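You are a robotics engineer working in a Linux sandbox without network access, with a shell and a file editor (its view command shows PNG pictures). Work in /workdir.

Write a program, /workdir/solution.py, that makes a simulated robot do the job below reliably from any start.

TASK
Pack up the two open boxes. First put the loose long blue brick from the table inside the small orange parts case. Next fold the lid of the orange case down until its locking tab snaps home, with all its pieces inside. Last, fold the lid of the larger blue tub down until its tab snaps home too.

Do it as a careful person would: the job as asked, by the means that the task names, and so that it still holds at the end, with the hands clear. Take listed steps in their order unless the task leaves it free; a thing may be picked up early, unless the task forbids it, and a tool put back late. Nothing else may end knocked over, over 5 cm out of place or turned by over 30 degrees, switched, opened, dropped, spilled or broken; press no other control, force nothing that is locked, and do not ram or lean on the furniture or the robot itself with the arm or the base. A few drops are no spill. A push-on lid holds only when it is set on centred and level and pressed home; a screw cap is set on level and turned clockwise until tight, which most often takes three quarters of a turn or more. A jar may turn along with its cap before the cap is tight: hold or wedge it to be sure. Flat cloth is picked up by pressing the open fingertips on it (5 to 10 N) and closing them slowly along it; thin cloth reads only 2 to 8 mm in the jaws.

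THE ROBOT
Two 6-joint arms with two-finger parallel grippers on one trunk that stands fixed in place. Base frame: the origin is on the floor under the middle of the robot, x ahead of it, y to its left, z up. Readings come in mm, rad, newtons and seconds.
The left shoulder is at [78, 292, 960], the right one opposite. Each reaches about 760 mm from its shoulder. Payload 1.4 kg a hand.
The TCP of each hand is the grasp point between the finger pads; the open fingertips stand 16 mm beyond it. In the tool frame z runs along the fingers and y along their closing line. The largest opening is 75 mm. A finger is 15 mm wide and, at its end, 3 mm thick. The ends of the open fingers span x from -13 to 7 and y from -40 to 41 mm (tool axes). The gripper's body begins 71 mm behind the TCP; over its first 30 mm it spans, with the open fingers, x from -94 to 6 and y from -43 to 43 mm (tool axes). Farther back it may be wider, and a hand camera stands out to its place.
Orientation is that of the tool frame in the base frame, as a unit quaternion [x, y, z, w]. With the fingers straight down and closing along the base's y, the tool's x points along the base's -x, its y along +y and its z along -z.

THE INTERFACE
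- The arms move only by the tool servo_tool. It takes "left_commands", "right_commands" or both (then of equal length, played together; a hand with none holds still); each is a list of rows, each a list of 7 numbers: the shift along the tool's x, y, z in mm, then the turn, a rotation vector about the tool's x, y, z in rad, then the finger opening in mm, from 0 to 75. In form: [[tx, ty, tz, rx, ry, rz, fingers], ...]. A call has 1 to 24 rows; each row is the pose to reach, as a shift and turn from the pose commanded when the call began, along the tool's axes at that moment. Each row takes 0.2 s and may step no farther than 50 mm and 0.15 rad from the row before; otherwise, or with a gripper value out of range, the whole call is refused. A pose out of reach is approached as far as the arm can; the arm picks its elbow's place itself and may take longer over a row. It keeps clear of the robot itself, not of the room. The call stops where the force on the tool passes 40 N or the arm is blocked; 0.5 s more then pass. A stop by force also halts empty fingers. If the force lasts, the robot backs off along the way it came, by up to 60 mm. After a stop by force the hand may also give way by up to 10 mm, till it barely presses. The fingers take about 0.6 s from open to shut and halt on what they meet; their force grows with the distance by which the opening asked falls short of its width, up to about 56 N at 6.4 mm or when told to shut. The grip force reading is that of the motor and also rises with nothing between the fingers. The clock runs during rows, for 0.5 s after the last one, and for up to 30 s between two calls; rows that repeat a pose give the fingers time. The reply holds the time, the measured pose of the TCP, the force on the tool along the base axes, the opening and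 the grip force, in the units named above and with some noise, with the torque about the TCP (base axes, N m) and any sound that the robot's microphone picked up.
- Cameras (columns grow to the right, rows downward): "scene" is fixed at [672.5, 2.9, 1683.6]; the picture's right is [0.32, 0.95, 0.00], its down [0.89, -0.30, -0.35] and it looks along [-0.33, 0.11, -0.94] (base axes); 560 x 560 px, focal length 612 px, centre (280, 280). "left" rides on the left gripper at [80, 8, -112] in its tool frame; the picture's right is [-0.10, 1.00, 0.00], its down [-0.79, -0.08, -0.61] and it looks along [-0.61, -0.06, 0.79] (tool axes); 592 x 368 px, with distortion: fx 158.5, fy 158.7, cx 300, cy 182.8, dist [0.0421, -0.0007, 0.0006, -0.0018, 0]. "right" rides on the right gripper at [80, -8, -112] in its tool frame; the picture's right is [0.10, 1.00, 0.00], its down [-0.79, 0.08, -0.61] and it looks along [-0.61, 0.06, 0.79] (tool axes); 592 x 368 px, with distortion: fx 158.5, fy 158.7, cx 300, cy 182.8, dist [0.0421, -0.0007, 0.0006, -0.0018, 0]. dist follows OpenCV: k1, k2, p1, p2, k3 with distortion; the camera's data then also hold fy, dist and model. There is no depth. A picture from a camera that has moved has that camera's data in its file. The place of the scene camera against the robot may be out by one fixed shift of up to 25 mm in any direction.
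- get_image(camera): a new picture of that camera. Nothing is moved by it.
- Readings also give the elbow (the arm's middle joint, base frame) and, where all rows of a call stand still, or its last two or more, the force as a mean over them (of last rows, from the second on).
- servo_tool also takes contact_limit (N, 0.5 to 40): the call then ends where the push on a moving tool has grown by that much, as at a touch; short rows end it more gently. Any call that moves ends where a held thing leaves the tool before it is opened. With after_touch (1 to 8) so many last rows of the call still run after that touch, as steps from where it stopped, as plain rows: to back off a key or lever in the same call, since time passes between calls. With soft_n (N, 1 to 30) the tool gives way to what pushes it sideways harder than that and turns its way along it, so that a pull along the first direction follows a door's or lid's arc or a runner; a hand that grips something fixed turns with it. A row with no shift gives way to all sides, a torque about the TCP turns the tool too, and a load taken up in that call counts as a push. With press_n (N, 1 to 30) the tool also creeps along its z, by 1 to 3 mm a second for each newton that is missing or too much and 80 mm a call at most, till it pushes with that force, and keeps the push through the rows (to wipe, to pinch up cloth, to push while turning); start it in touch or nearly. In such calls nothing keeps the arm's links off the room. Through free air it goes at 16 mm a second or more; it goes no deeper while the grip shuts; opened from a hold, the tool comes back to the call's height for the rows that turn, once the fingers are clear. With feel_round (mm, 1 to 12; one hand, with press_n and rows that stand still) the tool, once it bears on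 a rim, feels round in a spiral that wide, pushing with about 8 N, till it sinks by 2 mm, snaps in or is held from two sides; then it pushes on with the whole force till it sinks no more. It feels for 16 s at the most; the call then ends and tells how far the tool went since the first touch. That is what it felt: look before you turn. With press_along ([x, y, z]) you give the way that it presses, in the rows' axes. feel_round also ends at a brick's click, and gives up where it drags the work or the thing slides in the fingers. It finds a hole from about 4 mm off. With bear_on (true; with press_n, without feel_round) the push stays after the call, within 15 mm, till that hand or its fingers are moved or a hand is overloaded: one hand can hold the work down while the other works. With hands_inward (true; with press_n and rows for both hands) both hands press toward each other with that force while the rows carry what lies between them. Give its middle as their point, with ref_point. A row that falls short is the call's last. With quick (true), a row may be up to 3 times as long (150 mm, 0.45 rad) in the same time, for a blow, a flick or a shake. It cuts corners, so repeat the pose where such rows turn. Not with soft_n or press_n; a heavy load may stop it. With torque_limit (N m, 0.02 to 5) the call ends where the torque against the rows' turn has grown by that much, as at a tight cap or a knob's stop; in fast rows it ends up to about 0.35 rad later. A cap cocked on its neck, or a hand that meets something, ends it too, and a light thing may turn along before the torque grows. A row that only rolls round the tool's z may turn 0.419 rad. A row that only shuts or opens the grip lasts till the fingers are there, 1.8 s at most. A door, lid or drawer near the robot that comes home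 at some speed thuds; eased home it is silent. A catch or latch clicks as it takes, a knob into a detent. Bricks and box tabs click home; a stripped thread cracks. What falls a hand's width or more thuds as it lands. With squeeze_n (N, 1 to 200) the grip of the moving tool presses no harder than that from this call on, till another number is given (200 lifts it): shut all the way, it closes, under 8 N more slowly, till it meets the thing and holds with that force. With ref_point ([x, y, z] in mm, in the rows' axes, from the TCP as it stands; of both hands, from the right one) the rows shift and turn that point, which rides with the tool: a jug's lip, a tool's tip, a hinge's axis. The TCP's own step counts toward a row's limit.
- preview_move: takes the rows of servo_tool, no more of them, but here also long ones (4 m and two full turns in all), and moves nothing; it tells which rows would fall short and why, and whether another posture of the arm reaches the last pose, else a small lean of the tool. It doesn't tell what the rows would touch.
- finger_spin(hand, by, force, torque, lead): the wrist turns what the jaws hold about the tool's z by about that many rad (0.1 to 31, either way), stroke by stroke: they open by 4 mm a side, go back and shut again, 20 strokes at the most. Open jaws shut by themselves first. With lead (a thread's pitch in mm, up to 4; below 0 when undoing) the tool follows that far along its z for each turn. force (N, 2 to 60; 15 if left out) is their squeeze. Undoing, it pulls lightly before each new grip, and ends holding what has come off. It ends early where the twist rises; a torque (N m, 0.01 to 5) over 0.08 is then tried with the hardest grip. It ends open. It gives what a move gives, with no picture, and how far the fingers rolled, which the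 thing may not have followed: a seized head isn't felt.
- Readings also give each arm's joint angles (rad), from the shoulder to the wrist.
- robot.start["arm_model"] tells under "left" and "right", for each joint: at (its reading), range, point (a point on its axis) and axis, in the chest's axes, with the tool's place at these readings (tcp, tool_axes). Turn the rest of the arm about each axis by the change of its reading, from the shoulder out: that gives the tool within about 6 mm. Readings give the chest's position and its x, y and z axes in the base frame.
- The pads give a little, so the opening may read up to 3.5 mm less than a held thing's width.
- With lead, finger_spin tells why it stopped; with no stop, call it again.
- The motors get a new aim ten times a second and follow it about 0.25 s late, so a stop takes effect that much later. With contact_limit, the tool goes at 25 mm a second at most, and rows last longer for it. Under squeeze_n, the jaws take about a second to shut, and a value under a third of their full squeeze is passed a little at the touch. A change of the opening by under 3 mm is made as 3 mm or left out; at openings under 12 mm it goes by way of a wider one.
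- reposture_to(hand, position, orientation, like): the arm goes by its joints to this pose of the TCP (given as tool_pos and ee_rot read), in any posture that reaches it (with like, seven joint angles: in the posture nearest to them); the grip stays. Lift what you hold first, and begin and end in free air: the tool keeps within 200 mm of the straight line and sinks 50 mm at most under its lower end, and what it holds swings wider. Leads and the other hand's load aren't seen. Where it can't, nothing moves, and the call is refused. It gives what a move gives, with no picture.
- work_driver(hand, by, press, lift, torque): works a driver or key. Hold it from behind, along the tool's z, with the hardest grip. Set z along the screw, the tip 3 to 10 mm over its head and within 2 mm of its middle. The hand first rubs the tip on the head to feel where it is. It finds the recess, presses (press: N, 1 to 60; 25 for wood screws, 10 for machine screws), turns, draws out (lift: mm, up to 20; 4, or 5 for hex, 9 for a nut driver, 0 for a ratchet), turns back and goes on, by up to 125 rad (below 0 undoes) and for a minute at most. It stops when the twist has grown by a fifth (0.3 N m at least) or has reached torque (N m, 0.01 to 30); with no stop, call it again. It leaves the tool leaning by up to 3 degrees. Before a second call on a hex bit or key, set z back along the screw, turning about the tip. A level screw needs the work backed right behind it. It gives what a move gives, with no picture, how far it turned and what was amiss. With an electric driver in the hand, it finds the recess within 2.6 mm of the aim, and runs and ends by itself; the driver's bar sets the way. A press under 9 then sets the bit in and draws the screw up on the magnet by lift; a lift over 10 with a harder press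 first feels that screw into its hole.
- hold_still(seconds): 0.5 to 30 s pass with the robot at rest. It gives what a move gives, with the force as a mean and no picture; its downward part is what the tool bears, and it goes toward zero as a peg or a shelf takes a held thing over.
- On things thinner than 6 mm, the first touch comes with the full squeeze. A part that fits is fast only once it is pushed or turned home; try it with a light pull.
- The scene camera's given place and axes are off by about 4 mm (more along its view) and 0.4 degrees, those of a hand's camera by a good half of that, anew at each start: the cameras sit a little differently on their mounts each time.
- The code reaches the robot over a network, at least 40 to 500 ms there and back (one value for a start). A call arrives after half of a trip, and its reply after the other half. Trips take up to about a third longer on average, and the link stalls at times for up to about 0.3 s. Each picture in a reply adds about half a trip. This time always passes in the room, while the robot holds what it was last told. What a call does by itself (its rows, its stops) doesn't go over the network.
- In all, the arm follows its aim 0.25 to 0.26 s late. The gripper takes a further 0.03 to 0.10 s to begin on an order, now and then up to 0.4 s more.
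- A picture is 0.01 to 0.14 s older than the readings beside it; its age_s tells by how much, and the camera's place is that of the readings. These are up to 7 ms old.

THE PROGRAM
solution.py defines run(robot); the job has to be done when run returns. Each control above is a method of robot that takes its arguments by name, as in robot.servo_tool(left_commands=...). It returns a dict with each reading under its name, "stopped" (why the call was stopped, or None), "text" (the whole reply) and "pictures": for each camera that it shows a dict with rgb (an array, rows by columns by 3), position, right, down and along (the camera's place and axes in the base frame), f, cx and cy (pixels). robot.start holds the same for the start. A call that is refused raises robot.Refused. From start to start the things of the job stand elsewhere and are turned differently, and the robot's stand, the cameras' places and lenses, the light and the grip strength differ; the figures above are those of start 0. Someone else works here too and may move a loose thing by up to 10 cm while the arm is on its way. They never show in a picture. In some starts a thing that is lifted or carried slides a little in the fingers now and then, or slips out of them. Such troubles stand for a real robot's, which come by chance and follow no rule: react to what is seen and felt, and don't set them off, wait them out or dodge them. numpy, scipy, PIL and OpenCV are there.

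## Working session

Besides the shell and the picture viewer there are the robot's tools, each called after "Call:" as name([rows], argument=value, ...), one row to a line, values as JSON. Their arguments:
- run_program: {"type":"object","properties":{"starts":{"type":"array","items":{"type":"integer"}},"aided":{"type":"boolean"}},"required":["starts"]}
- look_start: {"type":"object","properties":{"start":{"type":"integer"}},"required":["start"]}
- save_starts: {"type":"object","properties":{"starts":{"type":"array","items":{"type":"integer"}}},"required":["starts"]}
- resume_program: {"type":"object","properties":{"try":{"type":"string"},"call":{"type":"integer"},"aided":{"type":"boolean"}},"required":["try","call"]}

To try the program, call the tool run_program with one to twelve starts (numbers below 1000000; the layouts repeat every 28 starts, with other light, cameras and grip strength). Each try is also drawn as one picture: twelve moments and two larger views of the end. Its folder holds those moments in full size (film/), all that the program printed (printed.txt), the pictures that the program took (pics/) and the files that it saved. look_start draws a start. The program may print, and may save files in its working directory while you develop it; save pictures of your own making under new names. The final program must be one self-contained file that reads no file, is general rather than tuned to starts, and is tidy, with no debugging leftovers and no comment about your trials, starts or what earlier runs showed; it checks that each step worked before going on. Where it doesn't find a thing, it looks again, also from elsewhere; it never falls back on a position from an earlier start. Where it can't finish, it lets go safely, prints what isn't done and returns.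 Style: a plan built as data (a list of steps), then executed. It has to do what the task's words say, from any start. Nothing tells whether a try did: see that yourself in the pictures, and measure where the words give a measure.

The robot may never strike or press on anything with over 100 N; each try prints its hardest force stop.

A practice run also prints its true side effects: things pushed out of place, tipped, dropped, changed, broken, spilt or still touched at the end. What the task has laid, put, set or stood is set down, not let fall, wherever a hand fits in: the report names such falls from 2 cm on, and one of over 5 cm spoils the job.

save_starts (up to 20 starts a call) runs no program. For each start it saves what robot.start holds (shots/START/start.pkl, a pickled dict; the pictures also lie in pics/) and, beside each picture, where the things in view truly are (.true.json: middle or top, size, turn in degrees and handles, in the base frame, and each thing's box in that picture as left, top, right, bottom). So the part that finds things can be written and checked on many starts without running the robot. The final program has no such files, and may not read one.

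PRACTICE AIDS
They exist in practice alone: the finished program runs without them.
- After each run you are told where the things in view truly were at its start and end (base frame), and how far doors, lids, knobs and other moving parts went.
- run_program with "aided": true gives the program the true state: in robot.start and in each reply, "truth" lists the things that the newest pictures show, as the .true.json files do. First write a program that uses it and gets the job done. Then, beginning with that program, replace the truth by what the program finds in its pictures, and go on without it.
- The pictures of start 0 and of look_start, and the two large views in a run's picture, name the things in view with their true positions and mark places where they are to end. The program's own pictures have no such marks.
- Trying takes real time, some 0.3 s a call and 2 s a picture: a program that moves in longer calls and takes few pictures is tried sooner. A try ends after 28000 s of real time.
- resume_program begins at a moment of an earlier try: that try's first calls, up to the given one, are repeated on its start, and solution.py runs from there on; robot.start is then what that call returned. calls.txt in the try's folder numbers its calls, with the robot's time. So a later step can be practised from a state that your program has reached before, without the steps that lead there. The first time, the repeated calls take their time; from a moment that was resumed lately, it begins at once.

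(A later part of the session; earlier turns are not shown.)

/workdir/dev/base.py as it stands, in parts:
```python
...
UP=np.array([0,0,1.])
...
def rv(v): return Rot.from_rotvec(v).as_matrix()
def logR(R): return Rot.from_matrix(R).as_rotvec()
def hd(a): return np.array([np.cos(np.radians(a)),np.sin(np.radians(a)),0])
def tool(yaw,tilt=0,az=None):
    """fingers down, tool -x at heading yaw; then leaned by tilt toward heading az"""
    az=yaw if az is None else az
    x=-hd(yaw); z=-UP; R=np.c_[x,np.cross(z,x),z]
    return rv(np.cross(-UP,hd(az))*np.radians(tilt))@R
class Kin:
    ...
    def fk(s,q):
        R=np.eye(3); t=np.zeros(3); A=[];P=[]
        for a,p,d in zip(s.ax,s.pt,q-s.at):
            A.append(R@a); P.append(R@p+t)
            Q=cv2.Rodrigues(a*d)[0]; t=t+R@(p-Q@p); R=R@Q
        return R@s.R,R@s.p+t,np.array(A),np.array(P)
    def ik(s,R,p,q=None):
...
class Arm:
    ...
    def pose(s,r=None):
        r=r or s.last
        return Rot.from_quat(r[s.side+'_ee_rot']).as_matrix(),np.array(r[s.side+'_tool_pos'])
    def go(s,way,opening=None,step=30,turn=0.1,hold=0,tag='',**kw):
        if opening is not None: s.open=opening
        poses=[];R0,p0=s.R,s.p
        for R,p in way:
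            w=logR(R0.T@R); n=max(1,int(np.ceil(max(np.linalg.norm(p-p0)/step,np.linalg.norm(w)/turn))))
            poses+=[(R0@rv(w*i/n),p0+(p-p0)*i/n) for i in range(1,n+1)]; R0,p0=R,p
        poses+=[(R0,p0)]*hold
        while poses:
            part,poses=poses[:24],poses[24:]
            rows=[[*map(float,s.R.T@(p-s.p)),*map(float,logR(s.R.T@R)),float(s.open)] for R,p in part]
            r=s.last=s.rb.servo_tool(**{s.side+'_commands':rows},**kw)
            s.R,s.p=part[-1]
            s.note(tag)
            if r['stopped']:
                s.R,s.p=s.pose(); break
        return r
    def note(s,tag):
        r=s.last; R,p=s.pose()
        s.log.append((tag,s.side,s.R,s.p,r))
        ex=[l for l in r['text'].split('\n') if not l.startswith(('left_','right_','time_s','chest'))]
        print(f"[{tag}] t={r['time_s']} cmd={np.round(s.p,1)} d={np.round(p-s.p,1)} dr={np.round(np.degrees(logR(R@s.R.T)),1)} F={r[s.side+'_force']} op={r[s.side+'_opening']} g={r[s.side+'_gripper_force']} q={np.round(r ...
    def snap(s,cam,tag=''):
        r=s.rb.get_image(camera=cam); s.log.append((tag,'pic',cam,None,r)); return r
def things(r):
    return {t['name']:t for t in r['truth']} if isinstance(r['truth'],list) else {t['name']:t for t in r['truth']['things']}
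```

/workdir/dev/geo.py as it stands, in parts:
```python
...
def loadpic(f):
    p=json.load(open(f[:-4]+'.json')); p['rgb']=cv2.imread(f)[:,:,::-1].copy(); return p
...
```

View /workdir/v/a.jpg

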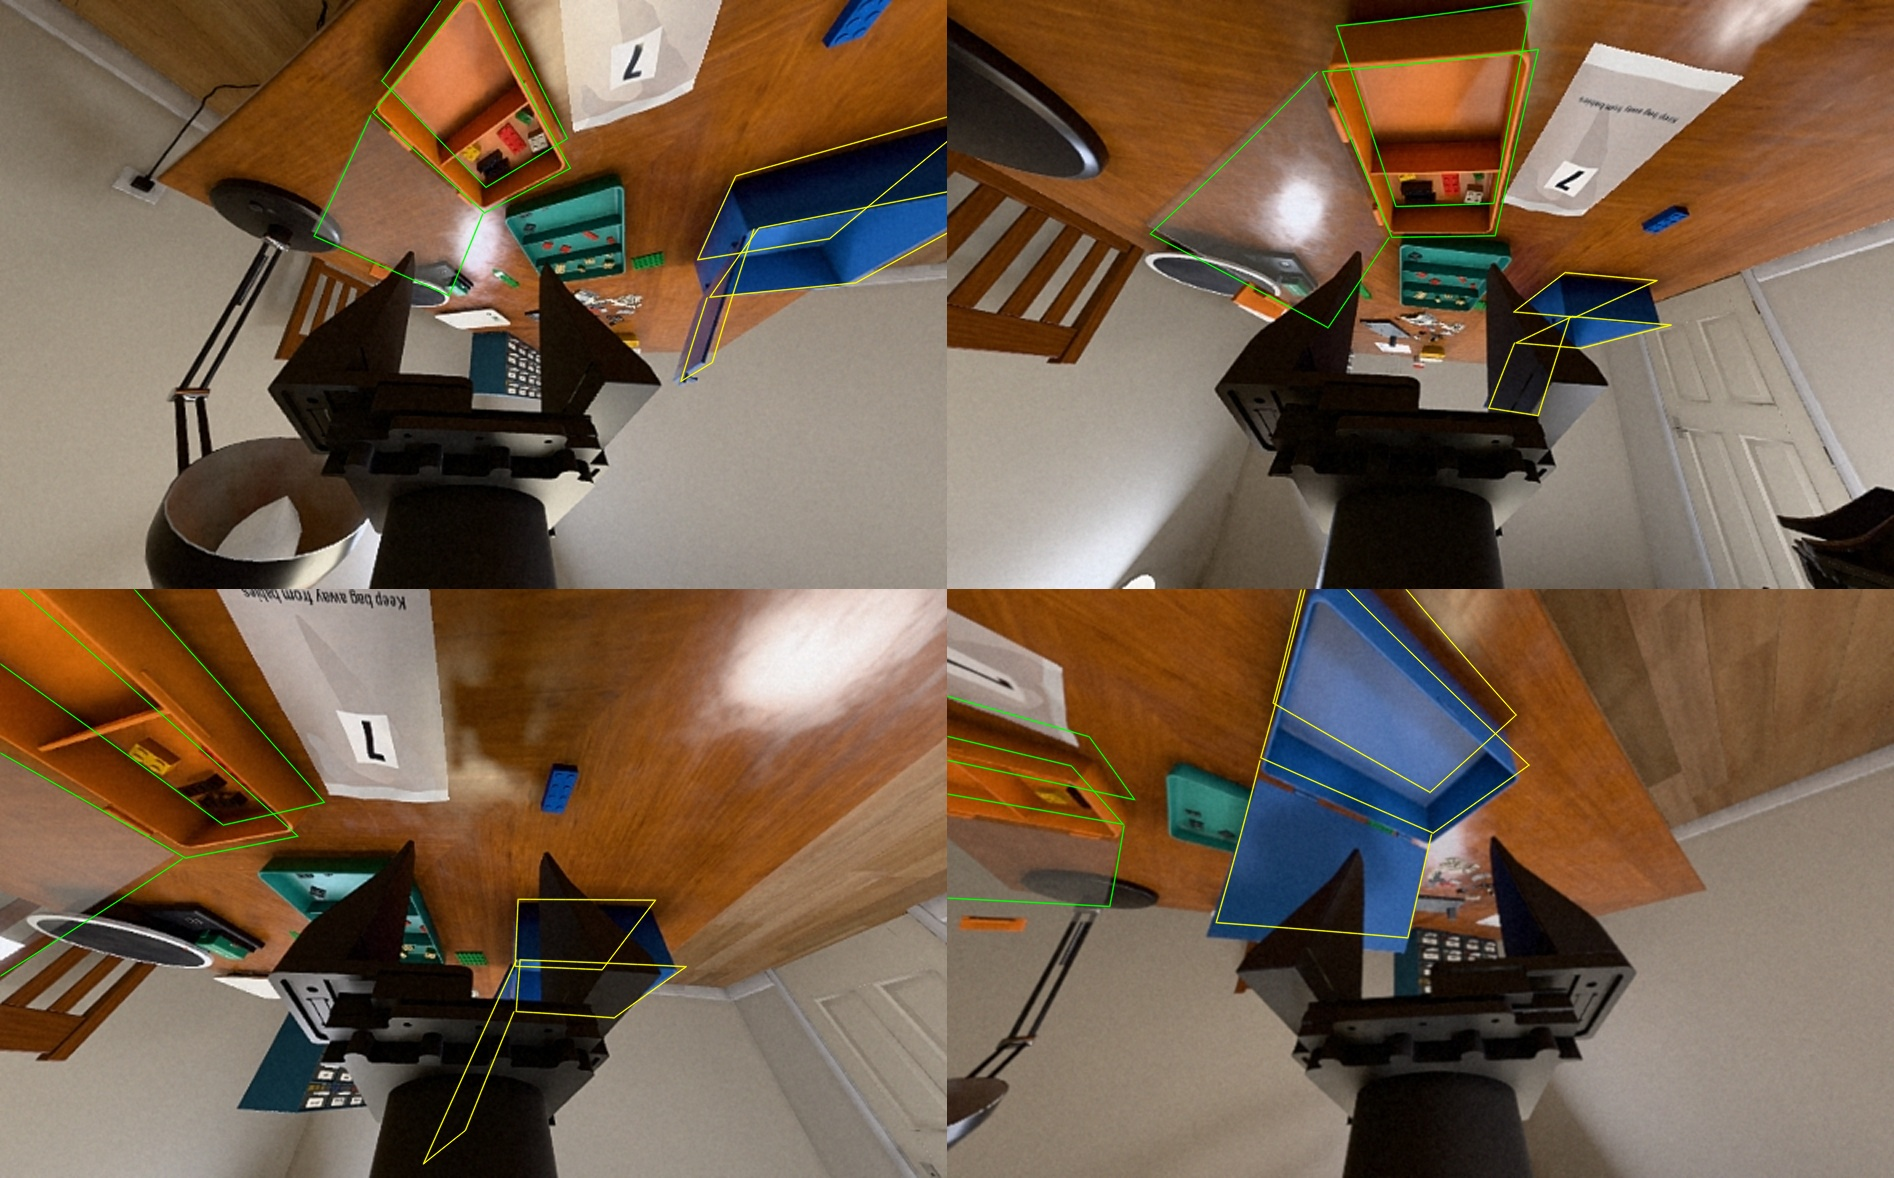

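```bash
cd /workdir; cat > t.py <<'E'
import sys; sys.path.insert(0,'dev'); from base import *; from geo import *
np.set_printoptions(precision=3,suppress=True,linewidth=200)
log=pickle.load(open('runs/003_start4/log.pkl','rb')); st=pickle.load(open('shots/4/start.pkl','rb'))
K={s:Kin(st,s) for s in('left','right')}
idx=[0,1,3,4,5,6]
for tag,side,R,p,r in log:
    if side=='pic': continue
    q=np.array(r[side+'_joint angles'])[idx]; Rc,pc,A,P=K[side].fk(q)
    J=np.r_[np.cross(A,pc-P).T/1000,A.T]
    tau=J.T@np.r_[r[side+'_force'],r[side+'_wrist_torque']]
    qc,n=K[side].ik(R,p,q)
    print(tag,np.round(pc-r[side+'_tool_pos'],1),'dq',q-qc,'tau',np.round(tau,2))
# lamp
def tri(obs):
    A=np.zeros((3,3));b=np.zeros(3)
    for p,uv,off in obs:
        d=ray(p,[uv])[0]; M=np.eye(3)-np.outer(d,d); A+=M;b+=M@(np.array(p['position'])-off)
    return np.linalg.solve(A,b)
P='runs/003_start4/pics/'
a=loadpic(P+'004_right.png'); s17=loadpic('shots/17/pics/000_scene.png'); s9=loadpic('shots/9/pics/000_scene.png');s19=loadpic('shots/19/pics/000_scene.png')
print(tri([(a,(235/1.4,445/1.4),0),(s9,(458,560),0),(s17,(572,488),0)]))
for uv in [(145,440),(325,440),(235,385),(235,492)]:
    d=ray(a,[np.array(uv)/1.4])[0]; print(a['position'],d)
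d=ray(a,[np.array((242,187))/1.4])[0]; print(a['position']+d*(775-a['position'][2])/d[2])
E
python3 t.py
```

```text
Lpark [ 0.4  0.1 -0.1] dq [-0.003 -0.003  0.003 -0.007  0.009 -0.002] tau [ 0.32  0.13  0.44  0.23 -0.22  0.14]
case30 [0.2 0.7 0.5] dq [ 0.001 -0.014  0.005  0.014  0.003  0.002] tau [ 0.25  0.98  2.34  1.98 -0.03  0.03]
hold [0.1 0.4 0.4] dq [ 0.001 -0.014  0.005  0.014  0.005  0.002] tau [ 0.43  1.01  1.88  1.46 -0.11  0.07]
case45 [ 0.  -0.3  0.2] dq [ 0.004 -0.013  0.008 -0.006  0.012  0.003] tau [ 0.58  1.62  3.53  2.8  -0.11  0.38]
case60 [ 0.3  0.4 -0.2] dq [-0.002  0.012 -0.005  0.007 -0.003 -0.007] tau [-0.24 -0.37 -1.93 -1.06  0.01 -0.13]
brick [-0.1  0.1 -0.4] dq [-0.075 -0.053 -0.019  0.056  0.057  0.006] tau [-0.29 -0.1   0.55  1.09  0.15 -0.02]
brick [ 0.2  0.1 -0.2] dq [-0.077 -0.356  0.583 -0.374  0.057  0.005] tau [-0.09 -0.9  -0.46  0.02  0.09  0.04]
shut [ 0.2  0.2 -0.7] dq [-0.077 -0.329  0.586 -0.374  0.056  0.007] tau [ 0.27  0.52  0.72  0.65 -0.06 -0.02]
beside [-0.2 -0.2 -0.4] dq [-0.078 -0.31   0.591 -0.473  0.064  0.002] tau [ 0.58 -1.17 -3.32 -2.85 -0.22  0.07]
beside [-0.   0.5 -0.4] dq [-0.078 -0.267  0.476 -0.417  0.064  0.002] tau [ 0.13  1.26  3.34  2.82 -0.02  0.  ]
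down [0.4 0.7 0.2] dq [-0.078 -0.261  0.462 -0.406  0.064  0.004] tau [ 0.3   0.77  1.74  1.45 -0.16  0.05]
down [0.2 0.7 0.4] dq [-0.078 -0.253  0.448 -0.398  0.064  0.004] tau [ 0.12  0.34  1.35  1.26 -0.04 -0.02]
down [-0.3  0.4 -0.5] dq [-0.078 -0.247  0.439 -0.392  0.064  0.004] tau [ 0.34  0.93  1.83  1.46 -0.14  0.  ]
down [-0.   0.6 -0.8] dq [-0.078 -0.244  0.428 -0.385  0.064  0.004] tau [ 0.12  0.75  1.89  1.58 -0.05 -0.  ]
down [0.  0.6 0.2] dq [-0.078 -0.247  0.411 -0.362  0.064  0.004] tau [ 0.3  -0.49  1.46  1.81 -0.   -0.02]
down [-0.   0.3 -0.1] dq [-0.078 -0.251  0.404 -0.348  0.064  0.002] tau [ 0.36 -0.72  1.45  1.92 -0.08 -0.01]
down [ 0.2  0.5 -0.3] dq [-0.078 -0.251  0.386 -0.326  0.064  0.002] tau [ 0.42 -1.44  1.35  2.22 -0.05  0.02]
up [0.5 0.6 0.4] dq [-0.078 -0.254  0.5   -0.435  0.064  0.   ] tau [ 0.14 -0.5  -1.76 -1.58 -0.09 -0.02]
touch [ 0.8 -0.   0.7] dq [-0.08  -0.304  0.404 -0.294  0.063  0.   ] tau [-0.16  0.13  0.49  0.45  0.06  0.01]
hold [ 0.   0.6 -0.2] dq [ 0.001  0.     0.    -0.008  0.001 -0.001] tau [-0.03 -0.75 -1.17 -0.83 -0.04  0.02]
up30 [0.1 0.3 0.5] dq [-0.001  0.009  0.021 -0.018  0.001 -0.001] tau [ 0.48  0.75  0.5   0.1  -0.22  0.07]
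park [0.  0.2 0.1] dq [ 0.006 -0.006  0.013 -0.015  0.01   0.005] tau [ 0.26 -0.04 -1.12 -1.03 -0.12  0.11]
tub [0.1 0.2 0.3] dq [-0.007 -0.015  0.018 -0.004 -0.002 -0.011] tau [-0.12  1.12  2.79  2.2   0.02 -0.05]
[ 708.047 -272.476 1101.578]
[424.0, -207.1, 1021.0] [ 0.876 -0.429  0.22 ]
[424.0, -207.1, 1021.0] [ 0.961 -0.019  0.275]
[424.0, -207.1, 1021.0] [ 0.943 -0.31   0.119]
[424.0, -207.1, 1021.0] [ 0.911 -0.214  0.352]
[ 818.558 -420.859  775.   ]
```

```bash
cd /workdir; cat > t.py <<'E'
import sys; sys.path.insert(0,'dev'); from geo import *
from scipy.optimize import least_squares
obs=[]
def pts(s,org,L):
    p=loadpic(f'shots/{s}/pics/000_scene.png')
    T=json.load(open(f'shots/{s}/pics/000_scene.true.json'))['things']
    piv=np.array([t for t in T if t['name']=='lid of the spares tub'][0]['pivot'])-[642,207,834]
    for d in ray(p,np.array(L)-org): obs.append((np.array(p['position'])-piv,d))
pts(17,(1120,1120),[(1679,1540),(1640,1562),(1620,1605),(1635,1655),(1679,1676)])
pts(9,(0,0),[(385,558),(415,510),(460,495),(505,515),(527,558)])
pts(19,(560,0),[(1035,558),(1022,525),(1045,483),(1085,469),(1118,482)])
pts(1,(560,0),[(650,558),(665,525),(705,511),(742,525),(756,558)])
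pts(3,(0,560),[(35,1118),(60,1087),(97,1078),(140,1093),(162,1118)])
pts(12,(0,560),[(322,1118),(345,1092),(375,1084),(410,1095),(425,1118)])
def res(x): return [np.linalg.norm(np.cross(x[:3]-o,d))-x[3] for o,d in obs]
r=least_squares(res,[710,-270,1100,70]); print(r.x,np.round(r.fun))
a=loadpic('runs/003_start4/pics/004_right.png')
for uv in [(128,480),(160,395),(235,383),(322,455),(235,492),(145,440)]:
    d=ray(a,[np.array(uv)/1.4])[0]; o=np.array(a['position']); print(o+d*((r.x[:3]-o)@d), np.linalg.norm(np.cross(r.x[:3]-o,d)))
E
python3 t.py
```

```text
[ 710.00338916 -267.8067486  1107.09464765   61.46048006] [  3.  -1.   1.   3.  -5.   9.  -4.  -6.  -7.  -8. -16.  -6.  -2.   3.
   0.   8.  10.  -0.  -1.   1.  -7.  -1.  -1.   2.   7.   5.   0.  -0.
   5.   5.]
[ 679.61662279 -331.21528891 1105.8858872 ] 70.32396217503532
[ 682.0651362  -337.23518303 1058.76725557] 89.08642046197886
[ 705.61913654 -300.09855506 1054.84568345] 61.578703267532504
[ 709.05254532 -212.80802549 1113.42390389] 55.36987567276906
[ 700.8832674  -272.26890953 1127.98078172] 23.223223239448483
[ 682.88550612 -333.94986999 1086.03033124] 74.52514686193656
```

```bash
cd /workdir; python3 - <<'E'
s=open('dev/base.py').read()
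s=s.replace("if r['stopped']:\n                s.R,s.p=s.pose(); break","if r['stopped'] or 'out of reach' in r['text']:\n                s.R,s.p=s.pose(); break")
s=s.replace("('left_','right_','time_s','chest')","('left_','right_','time_s','chest','left joints','right joints')").replace(" pics={list(r.get('pictures',{}))} stop={r['stopped']}","")
open('dev/base.py','w').write(s)
E
cat > dev/e2.py <<'E'
TIP=np.array([-3,0,16.])
def at(R,p): return (R,np.array(p,float)-R@TIP)
def lidstate(A,name):
    r=A.snap('scene'); T=things(r); print('   LID',T.get('lid of the '+name,{}).get('now'),T.get(name,{}).get('centre'),T.get(name,{}).get('yaw'),T.get(name,{}).get('tilt'))
def fold(A,T,name,L,uoff,R1,R2):
    lid=T['lid of the '+name]; piv=np.array(lid['pivot']); yaw=T[name]['yaw']
    u=hd(yaw); v=-hd(yaw+90)
    if u[0]<0: u=-u
    def P(th,r,off,uo):
        t=np.radians(th); return piv+u*uo+r*(np.cos(t)*v+np.sin(t)*UP)+off*(-np.sin(t)*v+np.cos(t)*UP)
    r=L-25
    top=P(115,r,30,uoff); top[2]=piv[2]+L+30
    A.go([at(R1,top)],opening=0,tag='over'); A.snap(A.side)
    A.go([at(R1,P(115,r,30,uoff))],tag='behind'); A.snap(A.side); lidstate(A,name)
    for th in (105,95,85,70,50,30,10):
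        f=np.clip((90-th)/80,0,1); R=R1@rv(logR(R1.T@R2)*f)
        A.go([at(R,P(th,r,6,uoff*(1-f)))],step=10,tag=f'th{th}'); lidstate(A,name)
    A.snap(A.side)
    A.go([at(R2,P(0,L-12,25,0))],step=10,tag='overtab'); A.snap(A.side)
    for d in (5,-5,-15,-25,-40,-55,-70):
        rr=A.go([at(R2,P(0,L-12,d,0))],step=5,hold=2,tag=f'press{d}'); lidstate(A,name)
        if 'click' in rr['text'] or rr['stopped']: break
    A.snap(A.side)
    A.go([at(R2,P(0,L-12,60,0))],step=15,tag='up'); A.snap(A.side); lidstate(A,name)
def run(robot):
    log=[]
    try:
        T=things(robot.start)
        R=Arm(robot,'right',log); L=Arm(robot,'left',log)
        L.go([(tool(0),np.array([300,400,1030.]))],tag='Lpark')
        fold(R,T,'parts case',113,-40,tool(20,45),tool(20,15))
        R.go([(tool(10,0),np.array([300,-250,1000.]))],tag='park')
        L.go([(tool(0,30),np.array([480,200,1030.]))],tag='tub')
        fold(L,T,'spares tub',153,-70,tool(0,45),tool(0,10))
        L.go([(tool(0),np.array([300,400,1030.]))],tag='Lpark')
    finally:
        pickle.dump(log,open('log.pkl','wb'))
E
cat dev/base.py dev/e2.py > solution.py
```

```text
(no output)
```

Call:
run_program(starts=[4], aided=true)

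```text
start 4: the program ran to its end; ended at 70 s after 84 calls; force stops 0; side effects: parts case was pushed out of place; picture: runs/004_start4/film.png
truly, at the start (base frame, mm): two-by-four brick middle [445.0, 49.0, 766.0], turned -143.0 degrees; parts case middle [588.0, -172.0, 782.0], turned -124.0 degrees; lid of the parts case middle [655.0, -217.0, 857.0], turned to 115.0 degrees (shut 0.0, open 115.0); lid of the spares tub middle [666.0, 183.0, 907.0], turned to 115.0 degrees (shut 0.0, open 115.0); empty parts bag middle [491.0, -81.0, 762.0], its own corners [[410.0, -86.0, 761.0], [475.0, -161.0, 760.0], [572.0, -75.0, 763.0], [509.0, -3.0, 761.0]], 100% lying open; spares tub middle [588.0, 260.0, 798.0], turned -135.0 degrees; one-by-two brick middle [569.0, -132.0, 770.0], turned -99.0 degrees; two-by-two brick middle [586.0, -108.0, 770.0], turned -44.0 degrees; two-by-four plate middle [598.0, -132.0, 766.0], turned -119.0 degrees; two-by-two brick middle [622.0, -171.0, 770.0], turned -109.0 degrees; one-by-four brick middle [629.0, -147.0, 770.0], turned -32.0 degrees
truly, at the end (base frame, mm): two-by-four brick middle [445.0, 49.0, 766.0], turned -143.0 degrees; parts case middle [579.0, -108.0, 782.0], turned -150.0 degrees; lid of the parts case middle [576.0, -104.0, 805.0], turned to 2.6 degrees (shut 0.0, open 115.0); lid of the spares tub middle [675.0, 174.0, 907.0], turned to 115.0 degrees (shut 0.0, open 115.0); empty parts bag middle [471.0, -44.0, 762.0], its own corners [[390.0, -33.0, 761.0], [440.0, -120.0, 760.0], [552.0, -53.0, 761.0], [503.0, 31.0, 761.0]], 100% lying open; spares tub middle [591.0, 244.0, 798.0], turned -130.0 degrees; one-by-two brick middle [579.0, -64.0, 770.0], turned -125.0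 degrees; two-by-two brick middle [610.0, -122.0, 770.0], turned -135.0 degrees; two-by-four plate middle [605.0, -77.0, 766.0], turned -145.0 degrees; one-by-four brick middle [626.0, -104.0, 770.0], turned -58.0 degrees; two-by-two brick middle [605.0, -50.0, 770.0], turned -70.0 degrees; one-by-four brick middle [637.0, -95.0, 770.0], turned -66.0 degrees
truly, parts that move: lid of the parts case turns from 0 (shut) to 115 (open) degrees: 115 at the start, 1.9 to 115 on the way, 2.6 at the end; lid of the spares tub turns from 0 (shut) to 115 (open) degrees: 115 at the start, 115 to 115 on the way, 115 at the end; desk lamp switch slides from 0 (shut) to 2 (open) mm: -0 at the start, -0 to -0 on the way, -0 at the end
.0] -130.0 0
[th30] t=50.5 cmd=[545.4 270.9 917.4] d=[-5.6 -1.1 -6.1] dr=[1.2 1.4 0.5] F=[-7.9, 0.1, -1.8] op=0.0 g=38.9 q=[0.07 0.74 0.   1.07 1.03 1.61 0.07] []
   LID 115.0 [591.0, 244.0, 798.0] -130.0 0
[th10] t=52.3 cmd=[547.9 295.4 877.4] d=[-6.   1.1 -2.8] dr=[1.3 0.9 0.6] F=[-8.7, -0.6, -0.4] op=0.0 g=38.8 q=[0.02 0.96 0.   0.83 1.2  1.6  0.02] []
   LID 115.0 [591.0, 244.0, 798.0] -130.0 0
[overtab] t=53.5 cmd=[536.6 306.7 874.2] d=[ -8.7   0.2 -14.9] dr=[1.3 2.9 0.5] F=[8.4, 0.0, -0.2] op=0.0 g=39.6 q=[-0.01  0.92  0.    0.96  1.14  1.6  -0.  ] []
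[press5] t=55.4 cmd=[536.6 306.7 854.2] d=[ -9.4   2.1 -12.6] dr=[1.3 2.4 0.5] F=[5.8, 0.0, 0.1] op=0.0 g=39.0 q=[-0.01  0.92  0.    1.03  1.06  1.6  -0.  ] []
   LID 115.0 [591.0, 244.0, 798.0] -130.0 0
[press-5] t=56.9 cmd=[536.6 306.7 844.2] d=[-9.2  2.2 -7.8] dr=[1.3 2.4 0.5] F=[10.7, -1.2, 2.4] op=0.0 g=39.4 q=[-0.01  0.92  0.    1.05  1.04  1.6  -0.  ] []
   LID 115.0 [591.0, 244.0, 798.0] -130.0 0
[press-15] t=58.4 cmd=[536.6 306.7 834.2] d=[-9.6  3.1  0.3] dr=[1.3 1.9 0.5] F=[5.9, -0.3, 3.2] op=0.0 g=39.8 q=[-0.01  0.91  0.    1.08  1.01  1.6  -0.01] []
   LID 115.0 [591.0, 244.0, 798.0] -130.0 0
[press-25] t=59.9 cmd=[536.6 306.7 824.2] d=[-9.9  2.9  9. ] dr=[1.3 1.4 0.5] F=[4.8, -0.5, 5.9] op=0.0 g=39.2 q=[-0.01  0.9   0.    1.1   0.99  1.6  -0.01] []
   LID 115.0 [591.0, 244.0, 798.0] -130.0 0
[press-40] t=61.6 cmd=[536.6 306.7 809.2] d=[-10.1   3.7  21.9] dr=[1.5 1.2 0.5] F=[6.3, 0.0, 12.1] op=0.0 g=39.0 q=[-0.01  0.89  0.    1.12  0.98  1.6  -0.01] []
   LID 115.0 [591.0, 244.0, 798.0] -130.0 0
[press-55] t=63.3 cmd=[536.6 306.7 794.2] d=[-9.9  4.5 35.5] dr=[1.5 0.9 0.5] F=[2.5, -0.2, 15.8] op=0.0 g=39.7 q=[-0.01  0.89  0.    1.13  0.96  1.6  -0.01] []
   LID 115.0 [591.0, 244.0, 798.0] -130.0 0
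[press-70] t=65.0 cmd=[536.6 306.7 779.2] d=[-9.8  4.8 48.9] dr=[1.5 0.6 0.5] F=[-2.2, 0.0, 19.7] op=0.0 g=38.4 q=[-0.02  0.89  0.    1.14  0.95  1.6  -0.01] []
   LID 115.0 [591.0, 244.0, 798.0] -130.0 0
[up] t=67.6 cmd=[536.6 306.7 909.2] d=[-4.7  2.1 -2.7] dr=[1.5 1.2 0.2] F=[-11.3, 0.6, -2.7] op=0.0 g=39.0 q=[-0.01  0.91  0.    0.79  1.29  1.6  -0.01] []
   LID 115.0 [591.0, 244.0, 798.0] -130.0 0
[Lpark] t=70.4 cmd=[ 300.  400. 1030.] d=[ 6.4 -3.  -3.9] dr=[1.1 0.9 0.1] F=[5.5, 1.2, 2.0] op=0.0 g=39.5 q=[-0.31  0.15  0.    1.48  1.52  1.6  -0.31] ['left hand out of reach, approached as far as the arm can: row 10 (row 10: joint 4 at its end (1 is at the shoulder); short by 7.0 mm and 0.0 rad)']
```

```bash
cd /workdir; cat runs/004_start4/printed.txt | cut -c1-260 | head -56
```

```text
[Lpark] t=2.4 cmd=[ 300.  400. 1030.] d=[-0.4  2.5 -0.1] dr=[ 0.6 -0.2  0. ] F=[-0.7, -1.9, -1.1] op=75.0 g=0.0 q=[-0.34  0.12  0.    1.49  1.52  1.58 -0.34] []
[over] t=6.0 cmd=[ 652.4 -276.8  954.2] d=[-3.7 -1.1  6.8] dr=[-0.1  0.1 -0.3] F=[-15.9, 0.4, -4.2] op=0.0 g=42.9 q=[-0.01  0.78  0.    0.97  0.64  1.32 -0.26] []
[behind] t=7.3 cmd=[ 652.4 -276.8  878.3] d=[12.9 -0.2 30.9] dr=[-0.1 -4.5 -0.3] F=[1.7, -1.4, 4.0] op=0.0 g=43.4 q=[-0.01  0.8   0.    1.18  0.33  1.32 -0.26] ['the right forearm leant on something, up to 5 N']
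   LID 115.0 [588.0, -172.0, 782.0] -124.0 0
[th105] t=8.9 cmd=[ 622.7 -256.7  894.6] d=[ 9.1 -3.8  6.7] dr=[-0.2 -1.9 -0.1] F=[7.0, -0.8, 1.2] op=0.0 g=42.1 q=[ 0.02  0.7   0.    1.37  0.28  1.35 -0.24] ['the right forearm leant on something, up to 11 N']
   LID 115.0 [575.0, -151.0, 782.0] -132.0 0
[th95] t=10.0 cmd=[ 610.3 -248.4  898.3] d=[ 5.9 -3.4  2.5] dr=[-0.4 -0.8 -0.1] F=[7.1, -1.1, 2.4] op=0.0 g=42.9 q=[ 0.04  0.65  0.    1.44  0.28  1.36 -0.22] []
   LID 115.0 [572.0, -138.0, 782.0] -138.0 0
[th85] t=11.1 cmd=[ 599.3 -237.6  899.8] d=[ 6.7 -4.1  0.3] dr=[-0.2 -1.3 -0.2] F=[-4.0, -1.0, -1.3] op=0.0 g=42.8 q=[ 0.07  0.62  0.    1.47  0.3   1.38 -0.21] []
   LID 114.9 [569.0, -126.0, 782.0] -142.0 0
[th70] t=12.4 cmd=[ 585.6 -218.3  897.6] d=[ 0.1 -3.4  3.4] dr=[ 0.1 -0.7  0.1] F=[-3.6, -1.6, -1.0] op=0.0 g=42.7 q=[ 0.12  0.62  0.    1.41  0.45  1.43 -0.18] []
   LID 110.3 [568.0, -111.0, 782.0] -150.0 0
[th50] t=14.0 cmd=[ 569.8 -194.1  885.6] d=[ 0.1 -0.6  4.8] dr=[ 0.2 -0.8 -0.1] F=[-10.7, -1.9, -0.5] op=0.0 g=43.7 q=[ 0.19  0.69  0.    1.3   0.62  1.49 -0.14] []
   LID 89.2 [568.0, -111.0, 782.0] -150.0 0
[th30] t=15.5 cmd=[ 559.4 -173.4  864.8] d=[ 0.6 -1.1  4.9] dr=[ 0.4 -0.6  0. ] F=[-10.9, -3.1, -1.9] op=0.0 g=43.5 q=[ 0.24  0.81  0.    1.13  0.8   1.53 -0.1 ] []
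   LID 74.2 [568.0, -111.0, 782.0] -150.0 0
[th10] t=17.0 cmd=[ 556.4 -157.5  837.9] d=[ 2.1 -0.9  5.4] dr=[ 0.4 -0.9  0.1] F=[-5.1, -2.4, -0.4] op=0.0 g=43.5 q=[ 0.28  1.    0.    0.87  0.99  1.55 -0.07] []
   LID 32.2 [568.0, -111.0, 782.0] -150.0 0
[overtab] t=18.2 cmd=[ 543.7 -148.9  841.7] d=[ -3.4  -1.9 -11. ] dr=[-0.1  1.4  0.2] F=[6.1, 0.6, -1.2] op=0.0 g=43.5 q=[ 0.3   0.98  0.    0.96  0.97  1.55 -0.05] []
[press5] t=20.1 cmd=[ 543.7 -148.9  821.7] d=[-0.4 -1.1  0.6] dr=[0.2 0.3 0.3] F=[9.3, 2.4, 1.8] op=0.0 g=43.4 q=[ 0.3   0.98  0.    1.    0.9   1.55 -0.05] []
   LID 2.5 [568.0, -111.0, 782.0] -150.0 0
[press-5] t=21.6 cmd=[ 543.7 -148.9  811.7] d=[-0.4 -1.  10.1] dr=[0.4 0.  0.3] F=[9.7, 2.5, 4.3] op=0.0 g=42.3 q=[ 0.3   0.97  0.    1.02  0.89  1.55 -0.05] []
   LID 2.4 [568.0, -111.0, 782.0] -150.0 0
[press-15] t=23.1 cmd=[ 543.7 -148.9  801.7] d=[-0.2 -1.1 19.4] dr=[ 0.4 -0.3  0.3] F=[7.4, 1.8, 8.3] op=0.0 g=43.5 q=[ 0.3   0.96  0.    1.03  0.88  1.55 -0.05] []
   LID 2.3 [568.0, -111.0, 782.0] -150.0 0
[press-25] t=24.6 cmd=[ 543.7 -148.9  791.7] d=[-0.4 -0.8 28.9] dr=[ 0.5 -0.6  0.3] F=[5.9, 1.0, 10.7] op=0.0 g=43.4 q=[ 0.3   0.96  0.    1.04  0.87  1.55 -0.05] []
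   LID 2.3 [569.0, -111.0, 782.0] -150.0 0
[press-40] t=26.3 cmd=[ 543.7 -148.9  776.7] d=[ 0.  -0.5 42.8] dr=[ 0.5 -0.9  0.3] F=[1.6, -0.2, 14.5] op=0.0 g=43.8 q=[ 0.3   0.96  0.    1.06  0.85  1.55 -0.05] []
   LID 2.1 [569.0, -111.0, 782.0] -150.0 0
[press-55] t=28.0 cmd=[ 543.7 -148.9  761.7] d=[13.9  3.6 57.3] dr=[ 1.5 -4.1  0.3] F=[-3.3, -1.3, 16.6] op=0.0 g=43.0 q=[ 0.3   0.96  0.    1.06  0.78  1.55 -0.05] []
   LID 2.2 [584.0, -106.0, 782.0] -149.0 0
[press-70] t=29.7 cmd=[ 543.7 -148.9  746.7] d=[14.   3.6 71.3] dr=[ 1.6 -4.3  0.3] F=[-3.3, -1.8, 21.3] op=0.0 g=43.3 q=[ 0.3   0.96  0.    1.06  0.78  1.55 -0.05] []
   LID 1.9 [584.0, -106.0, 782.0] -149.0 0
[up] t=32.3 cmd=[ 543.7 -148.9  876.7] d=[-2.8 -1.7 -9.5] dr=[-0.   0.8  0.2] F=[0.9, 0.9, -2.4] op=0.0 g=43.1 q=[ 0.3   0.95  0.    0.87  1.07  1.55 -0.05] []
   LID 2.6 [579.0, -108.0, 782.0] -150.0 0
[park] t=35.1 cmd=[ 300. -250. 1000.] d=[1.8 0.2 0.6] dr=[ 0.3 -0.4  0.2] F=[5.4, 1.9, 2.6] op=0.0 g=43.2 q=[0.2  0.06 0.   1.68 1.39 1.57 0.02] []
[tub] t=37.5 cmd=[ 480.  200. 1030.] d=[-2.8  2.   0.5] dr=[-0.2  0.2 -0.2] F=[0.8, 0.2, -0.5] op=75.0 g=0.1 q=[0.26 0.32 0.   1.29 1.03 1.69 0.22] []
[over] t=39.5 cmd=[ 636.5  100.  1026.2] d=[-21.9  16.5  14.4] dr=[-1.1  0.1 -0.3] F=[-5.8, 2.7, -0.8] op=0.0 g=39.5 q=[0.37 0.95 0.   0.32 1.12 1.81 0.27] ["left hand out of reach, approached as far as the arm can: row 7 (row 7: the arm can't take that pose f
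[behind] t=41.0 cmd=[636.5 100.  946.5] d=[ -7.    2.2 -40.3] dr=[1.8 4.5 0.2] F=[15.7, -5.4, 0.4] op=0.0 g=39.4 q=[0.39 0.97 0.   0.8  0.71 1.84 0.29] []
   LID 115.0 [597.0, 251.0, 816.0] -135.0 15
[th105] t=42.8 cmd=[606.6 130.  965.3] d=[ -4.1   0.  -21.1] dr=[1.2 2.7 0.6] F=[8.5, -3.8, 1.4] op=0.0 g=39.6 q=[0.36 0.73 0.   1.1  0.62 1.83 0.27] []
   LID 115.0 [591.0, 244.0, 798.0] -130.0 0
[th95] t=44.2 cmd=[591.2 145.4 970.2] d=[ -5.2  -1.3 -19.7] dr=[1.3 2.7 0.8] F=[-0.3, -0.2, -0.3] op=0.0 g=39.5 q=[0.34 0.63 0.   1.24 0.57 1.82 0.26] []
   LID 115.0 [591.0, 244.0, 798.0] -130.0 0
[th85] t=45.6 cmd=[578.9 164.3 971.7] d=[ -2.3  -2.7 -18.1] dr=[1.3 2.2 0.2] F=[6.2, -2.5, 2.5] op=0.0 g=39.7 q=[0.31 0.58 0.   1.28 0.6  1.79 0.23] []
   LID 115.0 [591.0, 244.0, 798.0] -130.0 0
[th70] t=47.1 cmd=[566.  196.8 967.5] d=[ -4.1  -0.5 -14.9] dr=[1.4 2.1 0.2] F=[-1.1, -0.3, -1.5] op=0.0 g=39.5 q=[0.24 0.58 0.   1.25 0.74 1.72 0.19] []
   LID 115.0 [591.0, 244.0, 798.0] -130.0 0
[th50] t=48.8 cmd=[552.3 237.2 948.7] d=[-4.2 -0.3 -6.2] dr=[1.2 1.5 0.4] F=[-0.6, -0.7, -0.6] op=0.0 g=39.2 q=[0.15 0.63 0.   1.16 0.9  1.66 0.13] []
   LID 115.0 [591.0, 244.0, 798.0] -130.0 0
[th30] t=50.5 cmd=[545.4 270.9 917.4] d=[-5.6 -1.1 -6.1] dr=[1.2 1.4 0.5] F=[-7.9, 0.1, -1.8] op=0.0 g=38.9 q=[0.07 0.74 0.   1.07 1.03 1.61 0.07] []
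   LID 115.0 [591.0, 244.0, 798.0] -130.0 0
[th10] t=52.3 cmd=[547.9 295.4 877.4] d=[-6.   1.1 -2.8] dr=[1.3 0.9 0.6] F=[-8.7, -0.6, -0.4] op=0.0 g=38.8 q=[0.02 0.96 0.   0.83 1.2  1.6  0.02] []
   LID 115.0 [591.0, 244.0, 798.0] -130.0 0
[overtab] t=53.5 cmd=[536.6 306.7 874.2] d=[ -8.7   0.2 -14.9] dr=[1.3 2.9 0.5] F=[8.4, 0.0, -0.2] op=0.0 g=39.6 q=[-0.01  0.92  0.    0.96  1.14  1.6  -0.  ] []
[press5] t=55.4 cmd=[536.6 306.7 854.2] d=[ -9.4   2.1 -12.6] dr=[1.3 2.4 0.5] F=[5.8, 0.0, 0.1] op=0.0 g=39.0 q=[-0.01  0.92  0.    1.03  1.06  1.6  -0.  ] []
```

View /workdir/runs/004_start4/film.png

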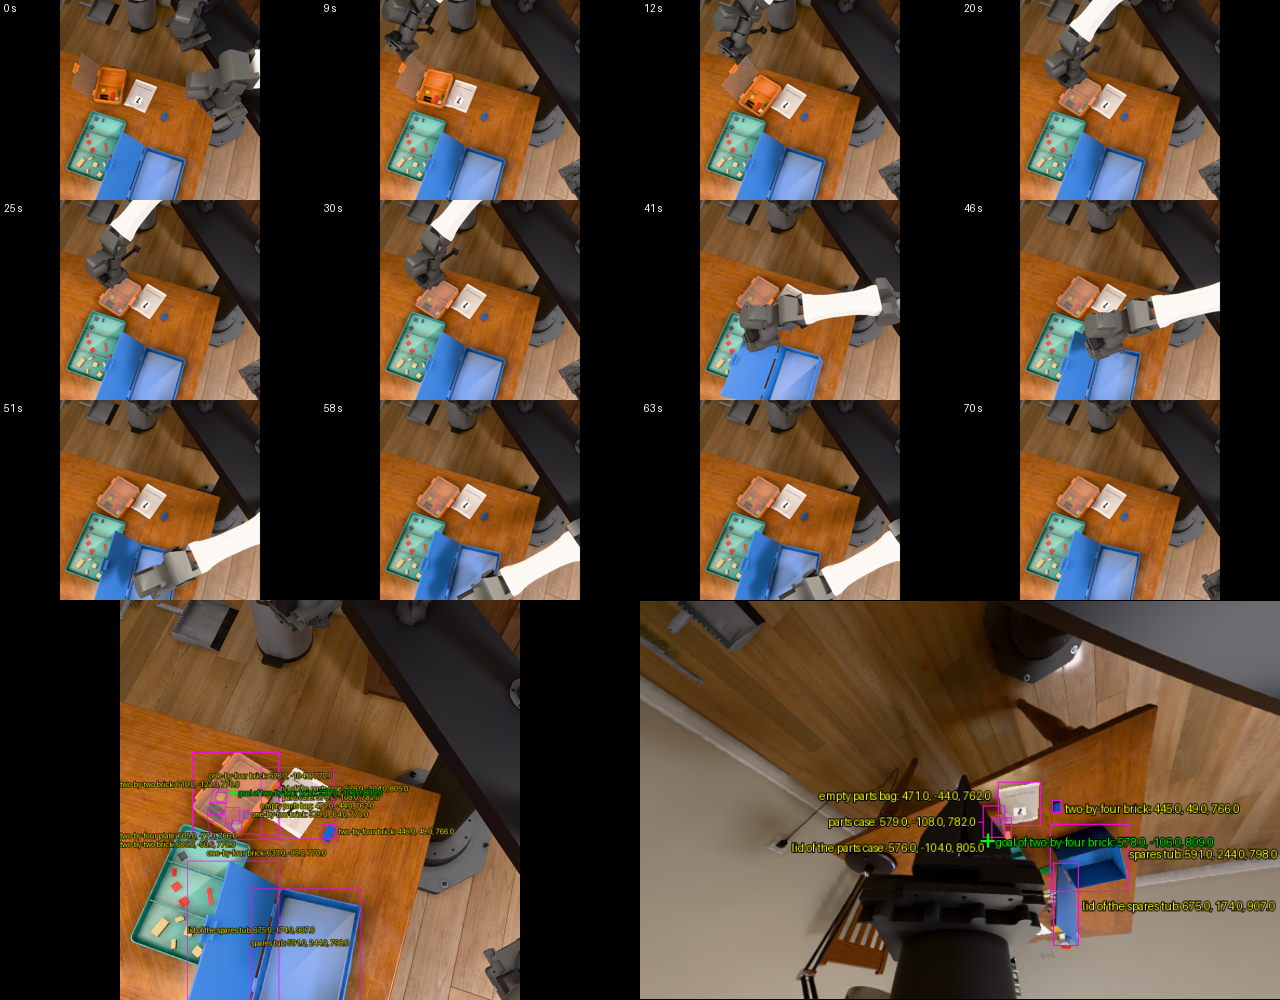

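```bash
cd /workdir; P=runs/004_start4/pics; ls $P/*.png | xargs -n1 basename | tr '\n' ' '; python3 - <<'E'
import cv2,glob,numpy as np
fs=sorted(glob.glob('runs/004_start4/pics/*scene.png'))[1:9]
ims=[cv2.resize(cv2.imread(f)[60:340,0:260],None,fx=1.6,fy=1.6,interpolation=cv2.INTER_CUBIC) for f in fs]
a=np.vstack([np.hstack(ims[:4]),np.hstack(ims[4:])])
fs=sorted(glob.glob('runs/004_start4/pics/*right.png'))[1:3]
b=np.hstack([cv2.resize(cv2.imread(f),(832,517),interpolation=cv2.INTER_CUBIC) for f in fs])
cv2.imwrite('v/a.jpg',np.vstack([a,b]))
E
```

```text
000_left.png 000_right.png 000_scene.png 004_right.png 006_right.png 007_scene.png 009_scene.png 011_scene.png 013_scene.png 015_scene.png 017_scene.png 019_scene.png 021_scene.png 022_right.png 024_right.png 026_scene.png 028_scene.png 030_scene.png 032_scene.png 034_scene.png 036_scene.png 038_scene.png 039_right.png 041_right.png 042_scene.png 047_left.png 049_left.png 050_scene.png 052_scene.png 054_scene.png 056_scene.png 058_scene.png 060_scene.png 062_scene.png 064_scene.png 065_left.png 067_left.png 069_scene.png 071_scene.png 073_scene.png 075_scene.png 077_scene.png 079_scene.png 081_scene.png 082_left.png 084_left.png 085_scene.png 
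```

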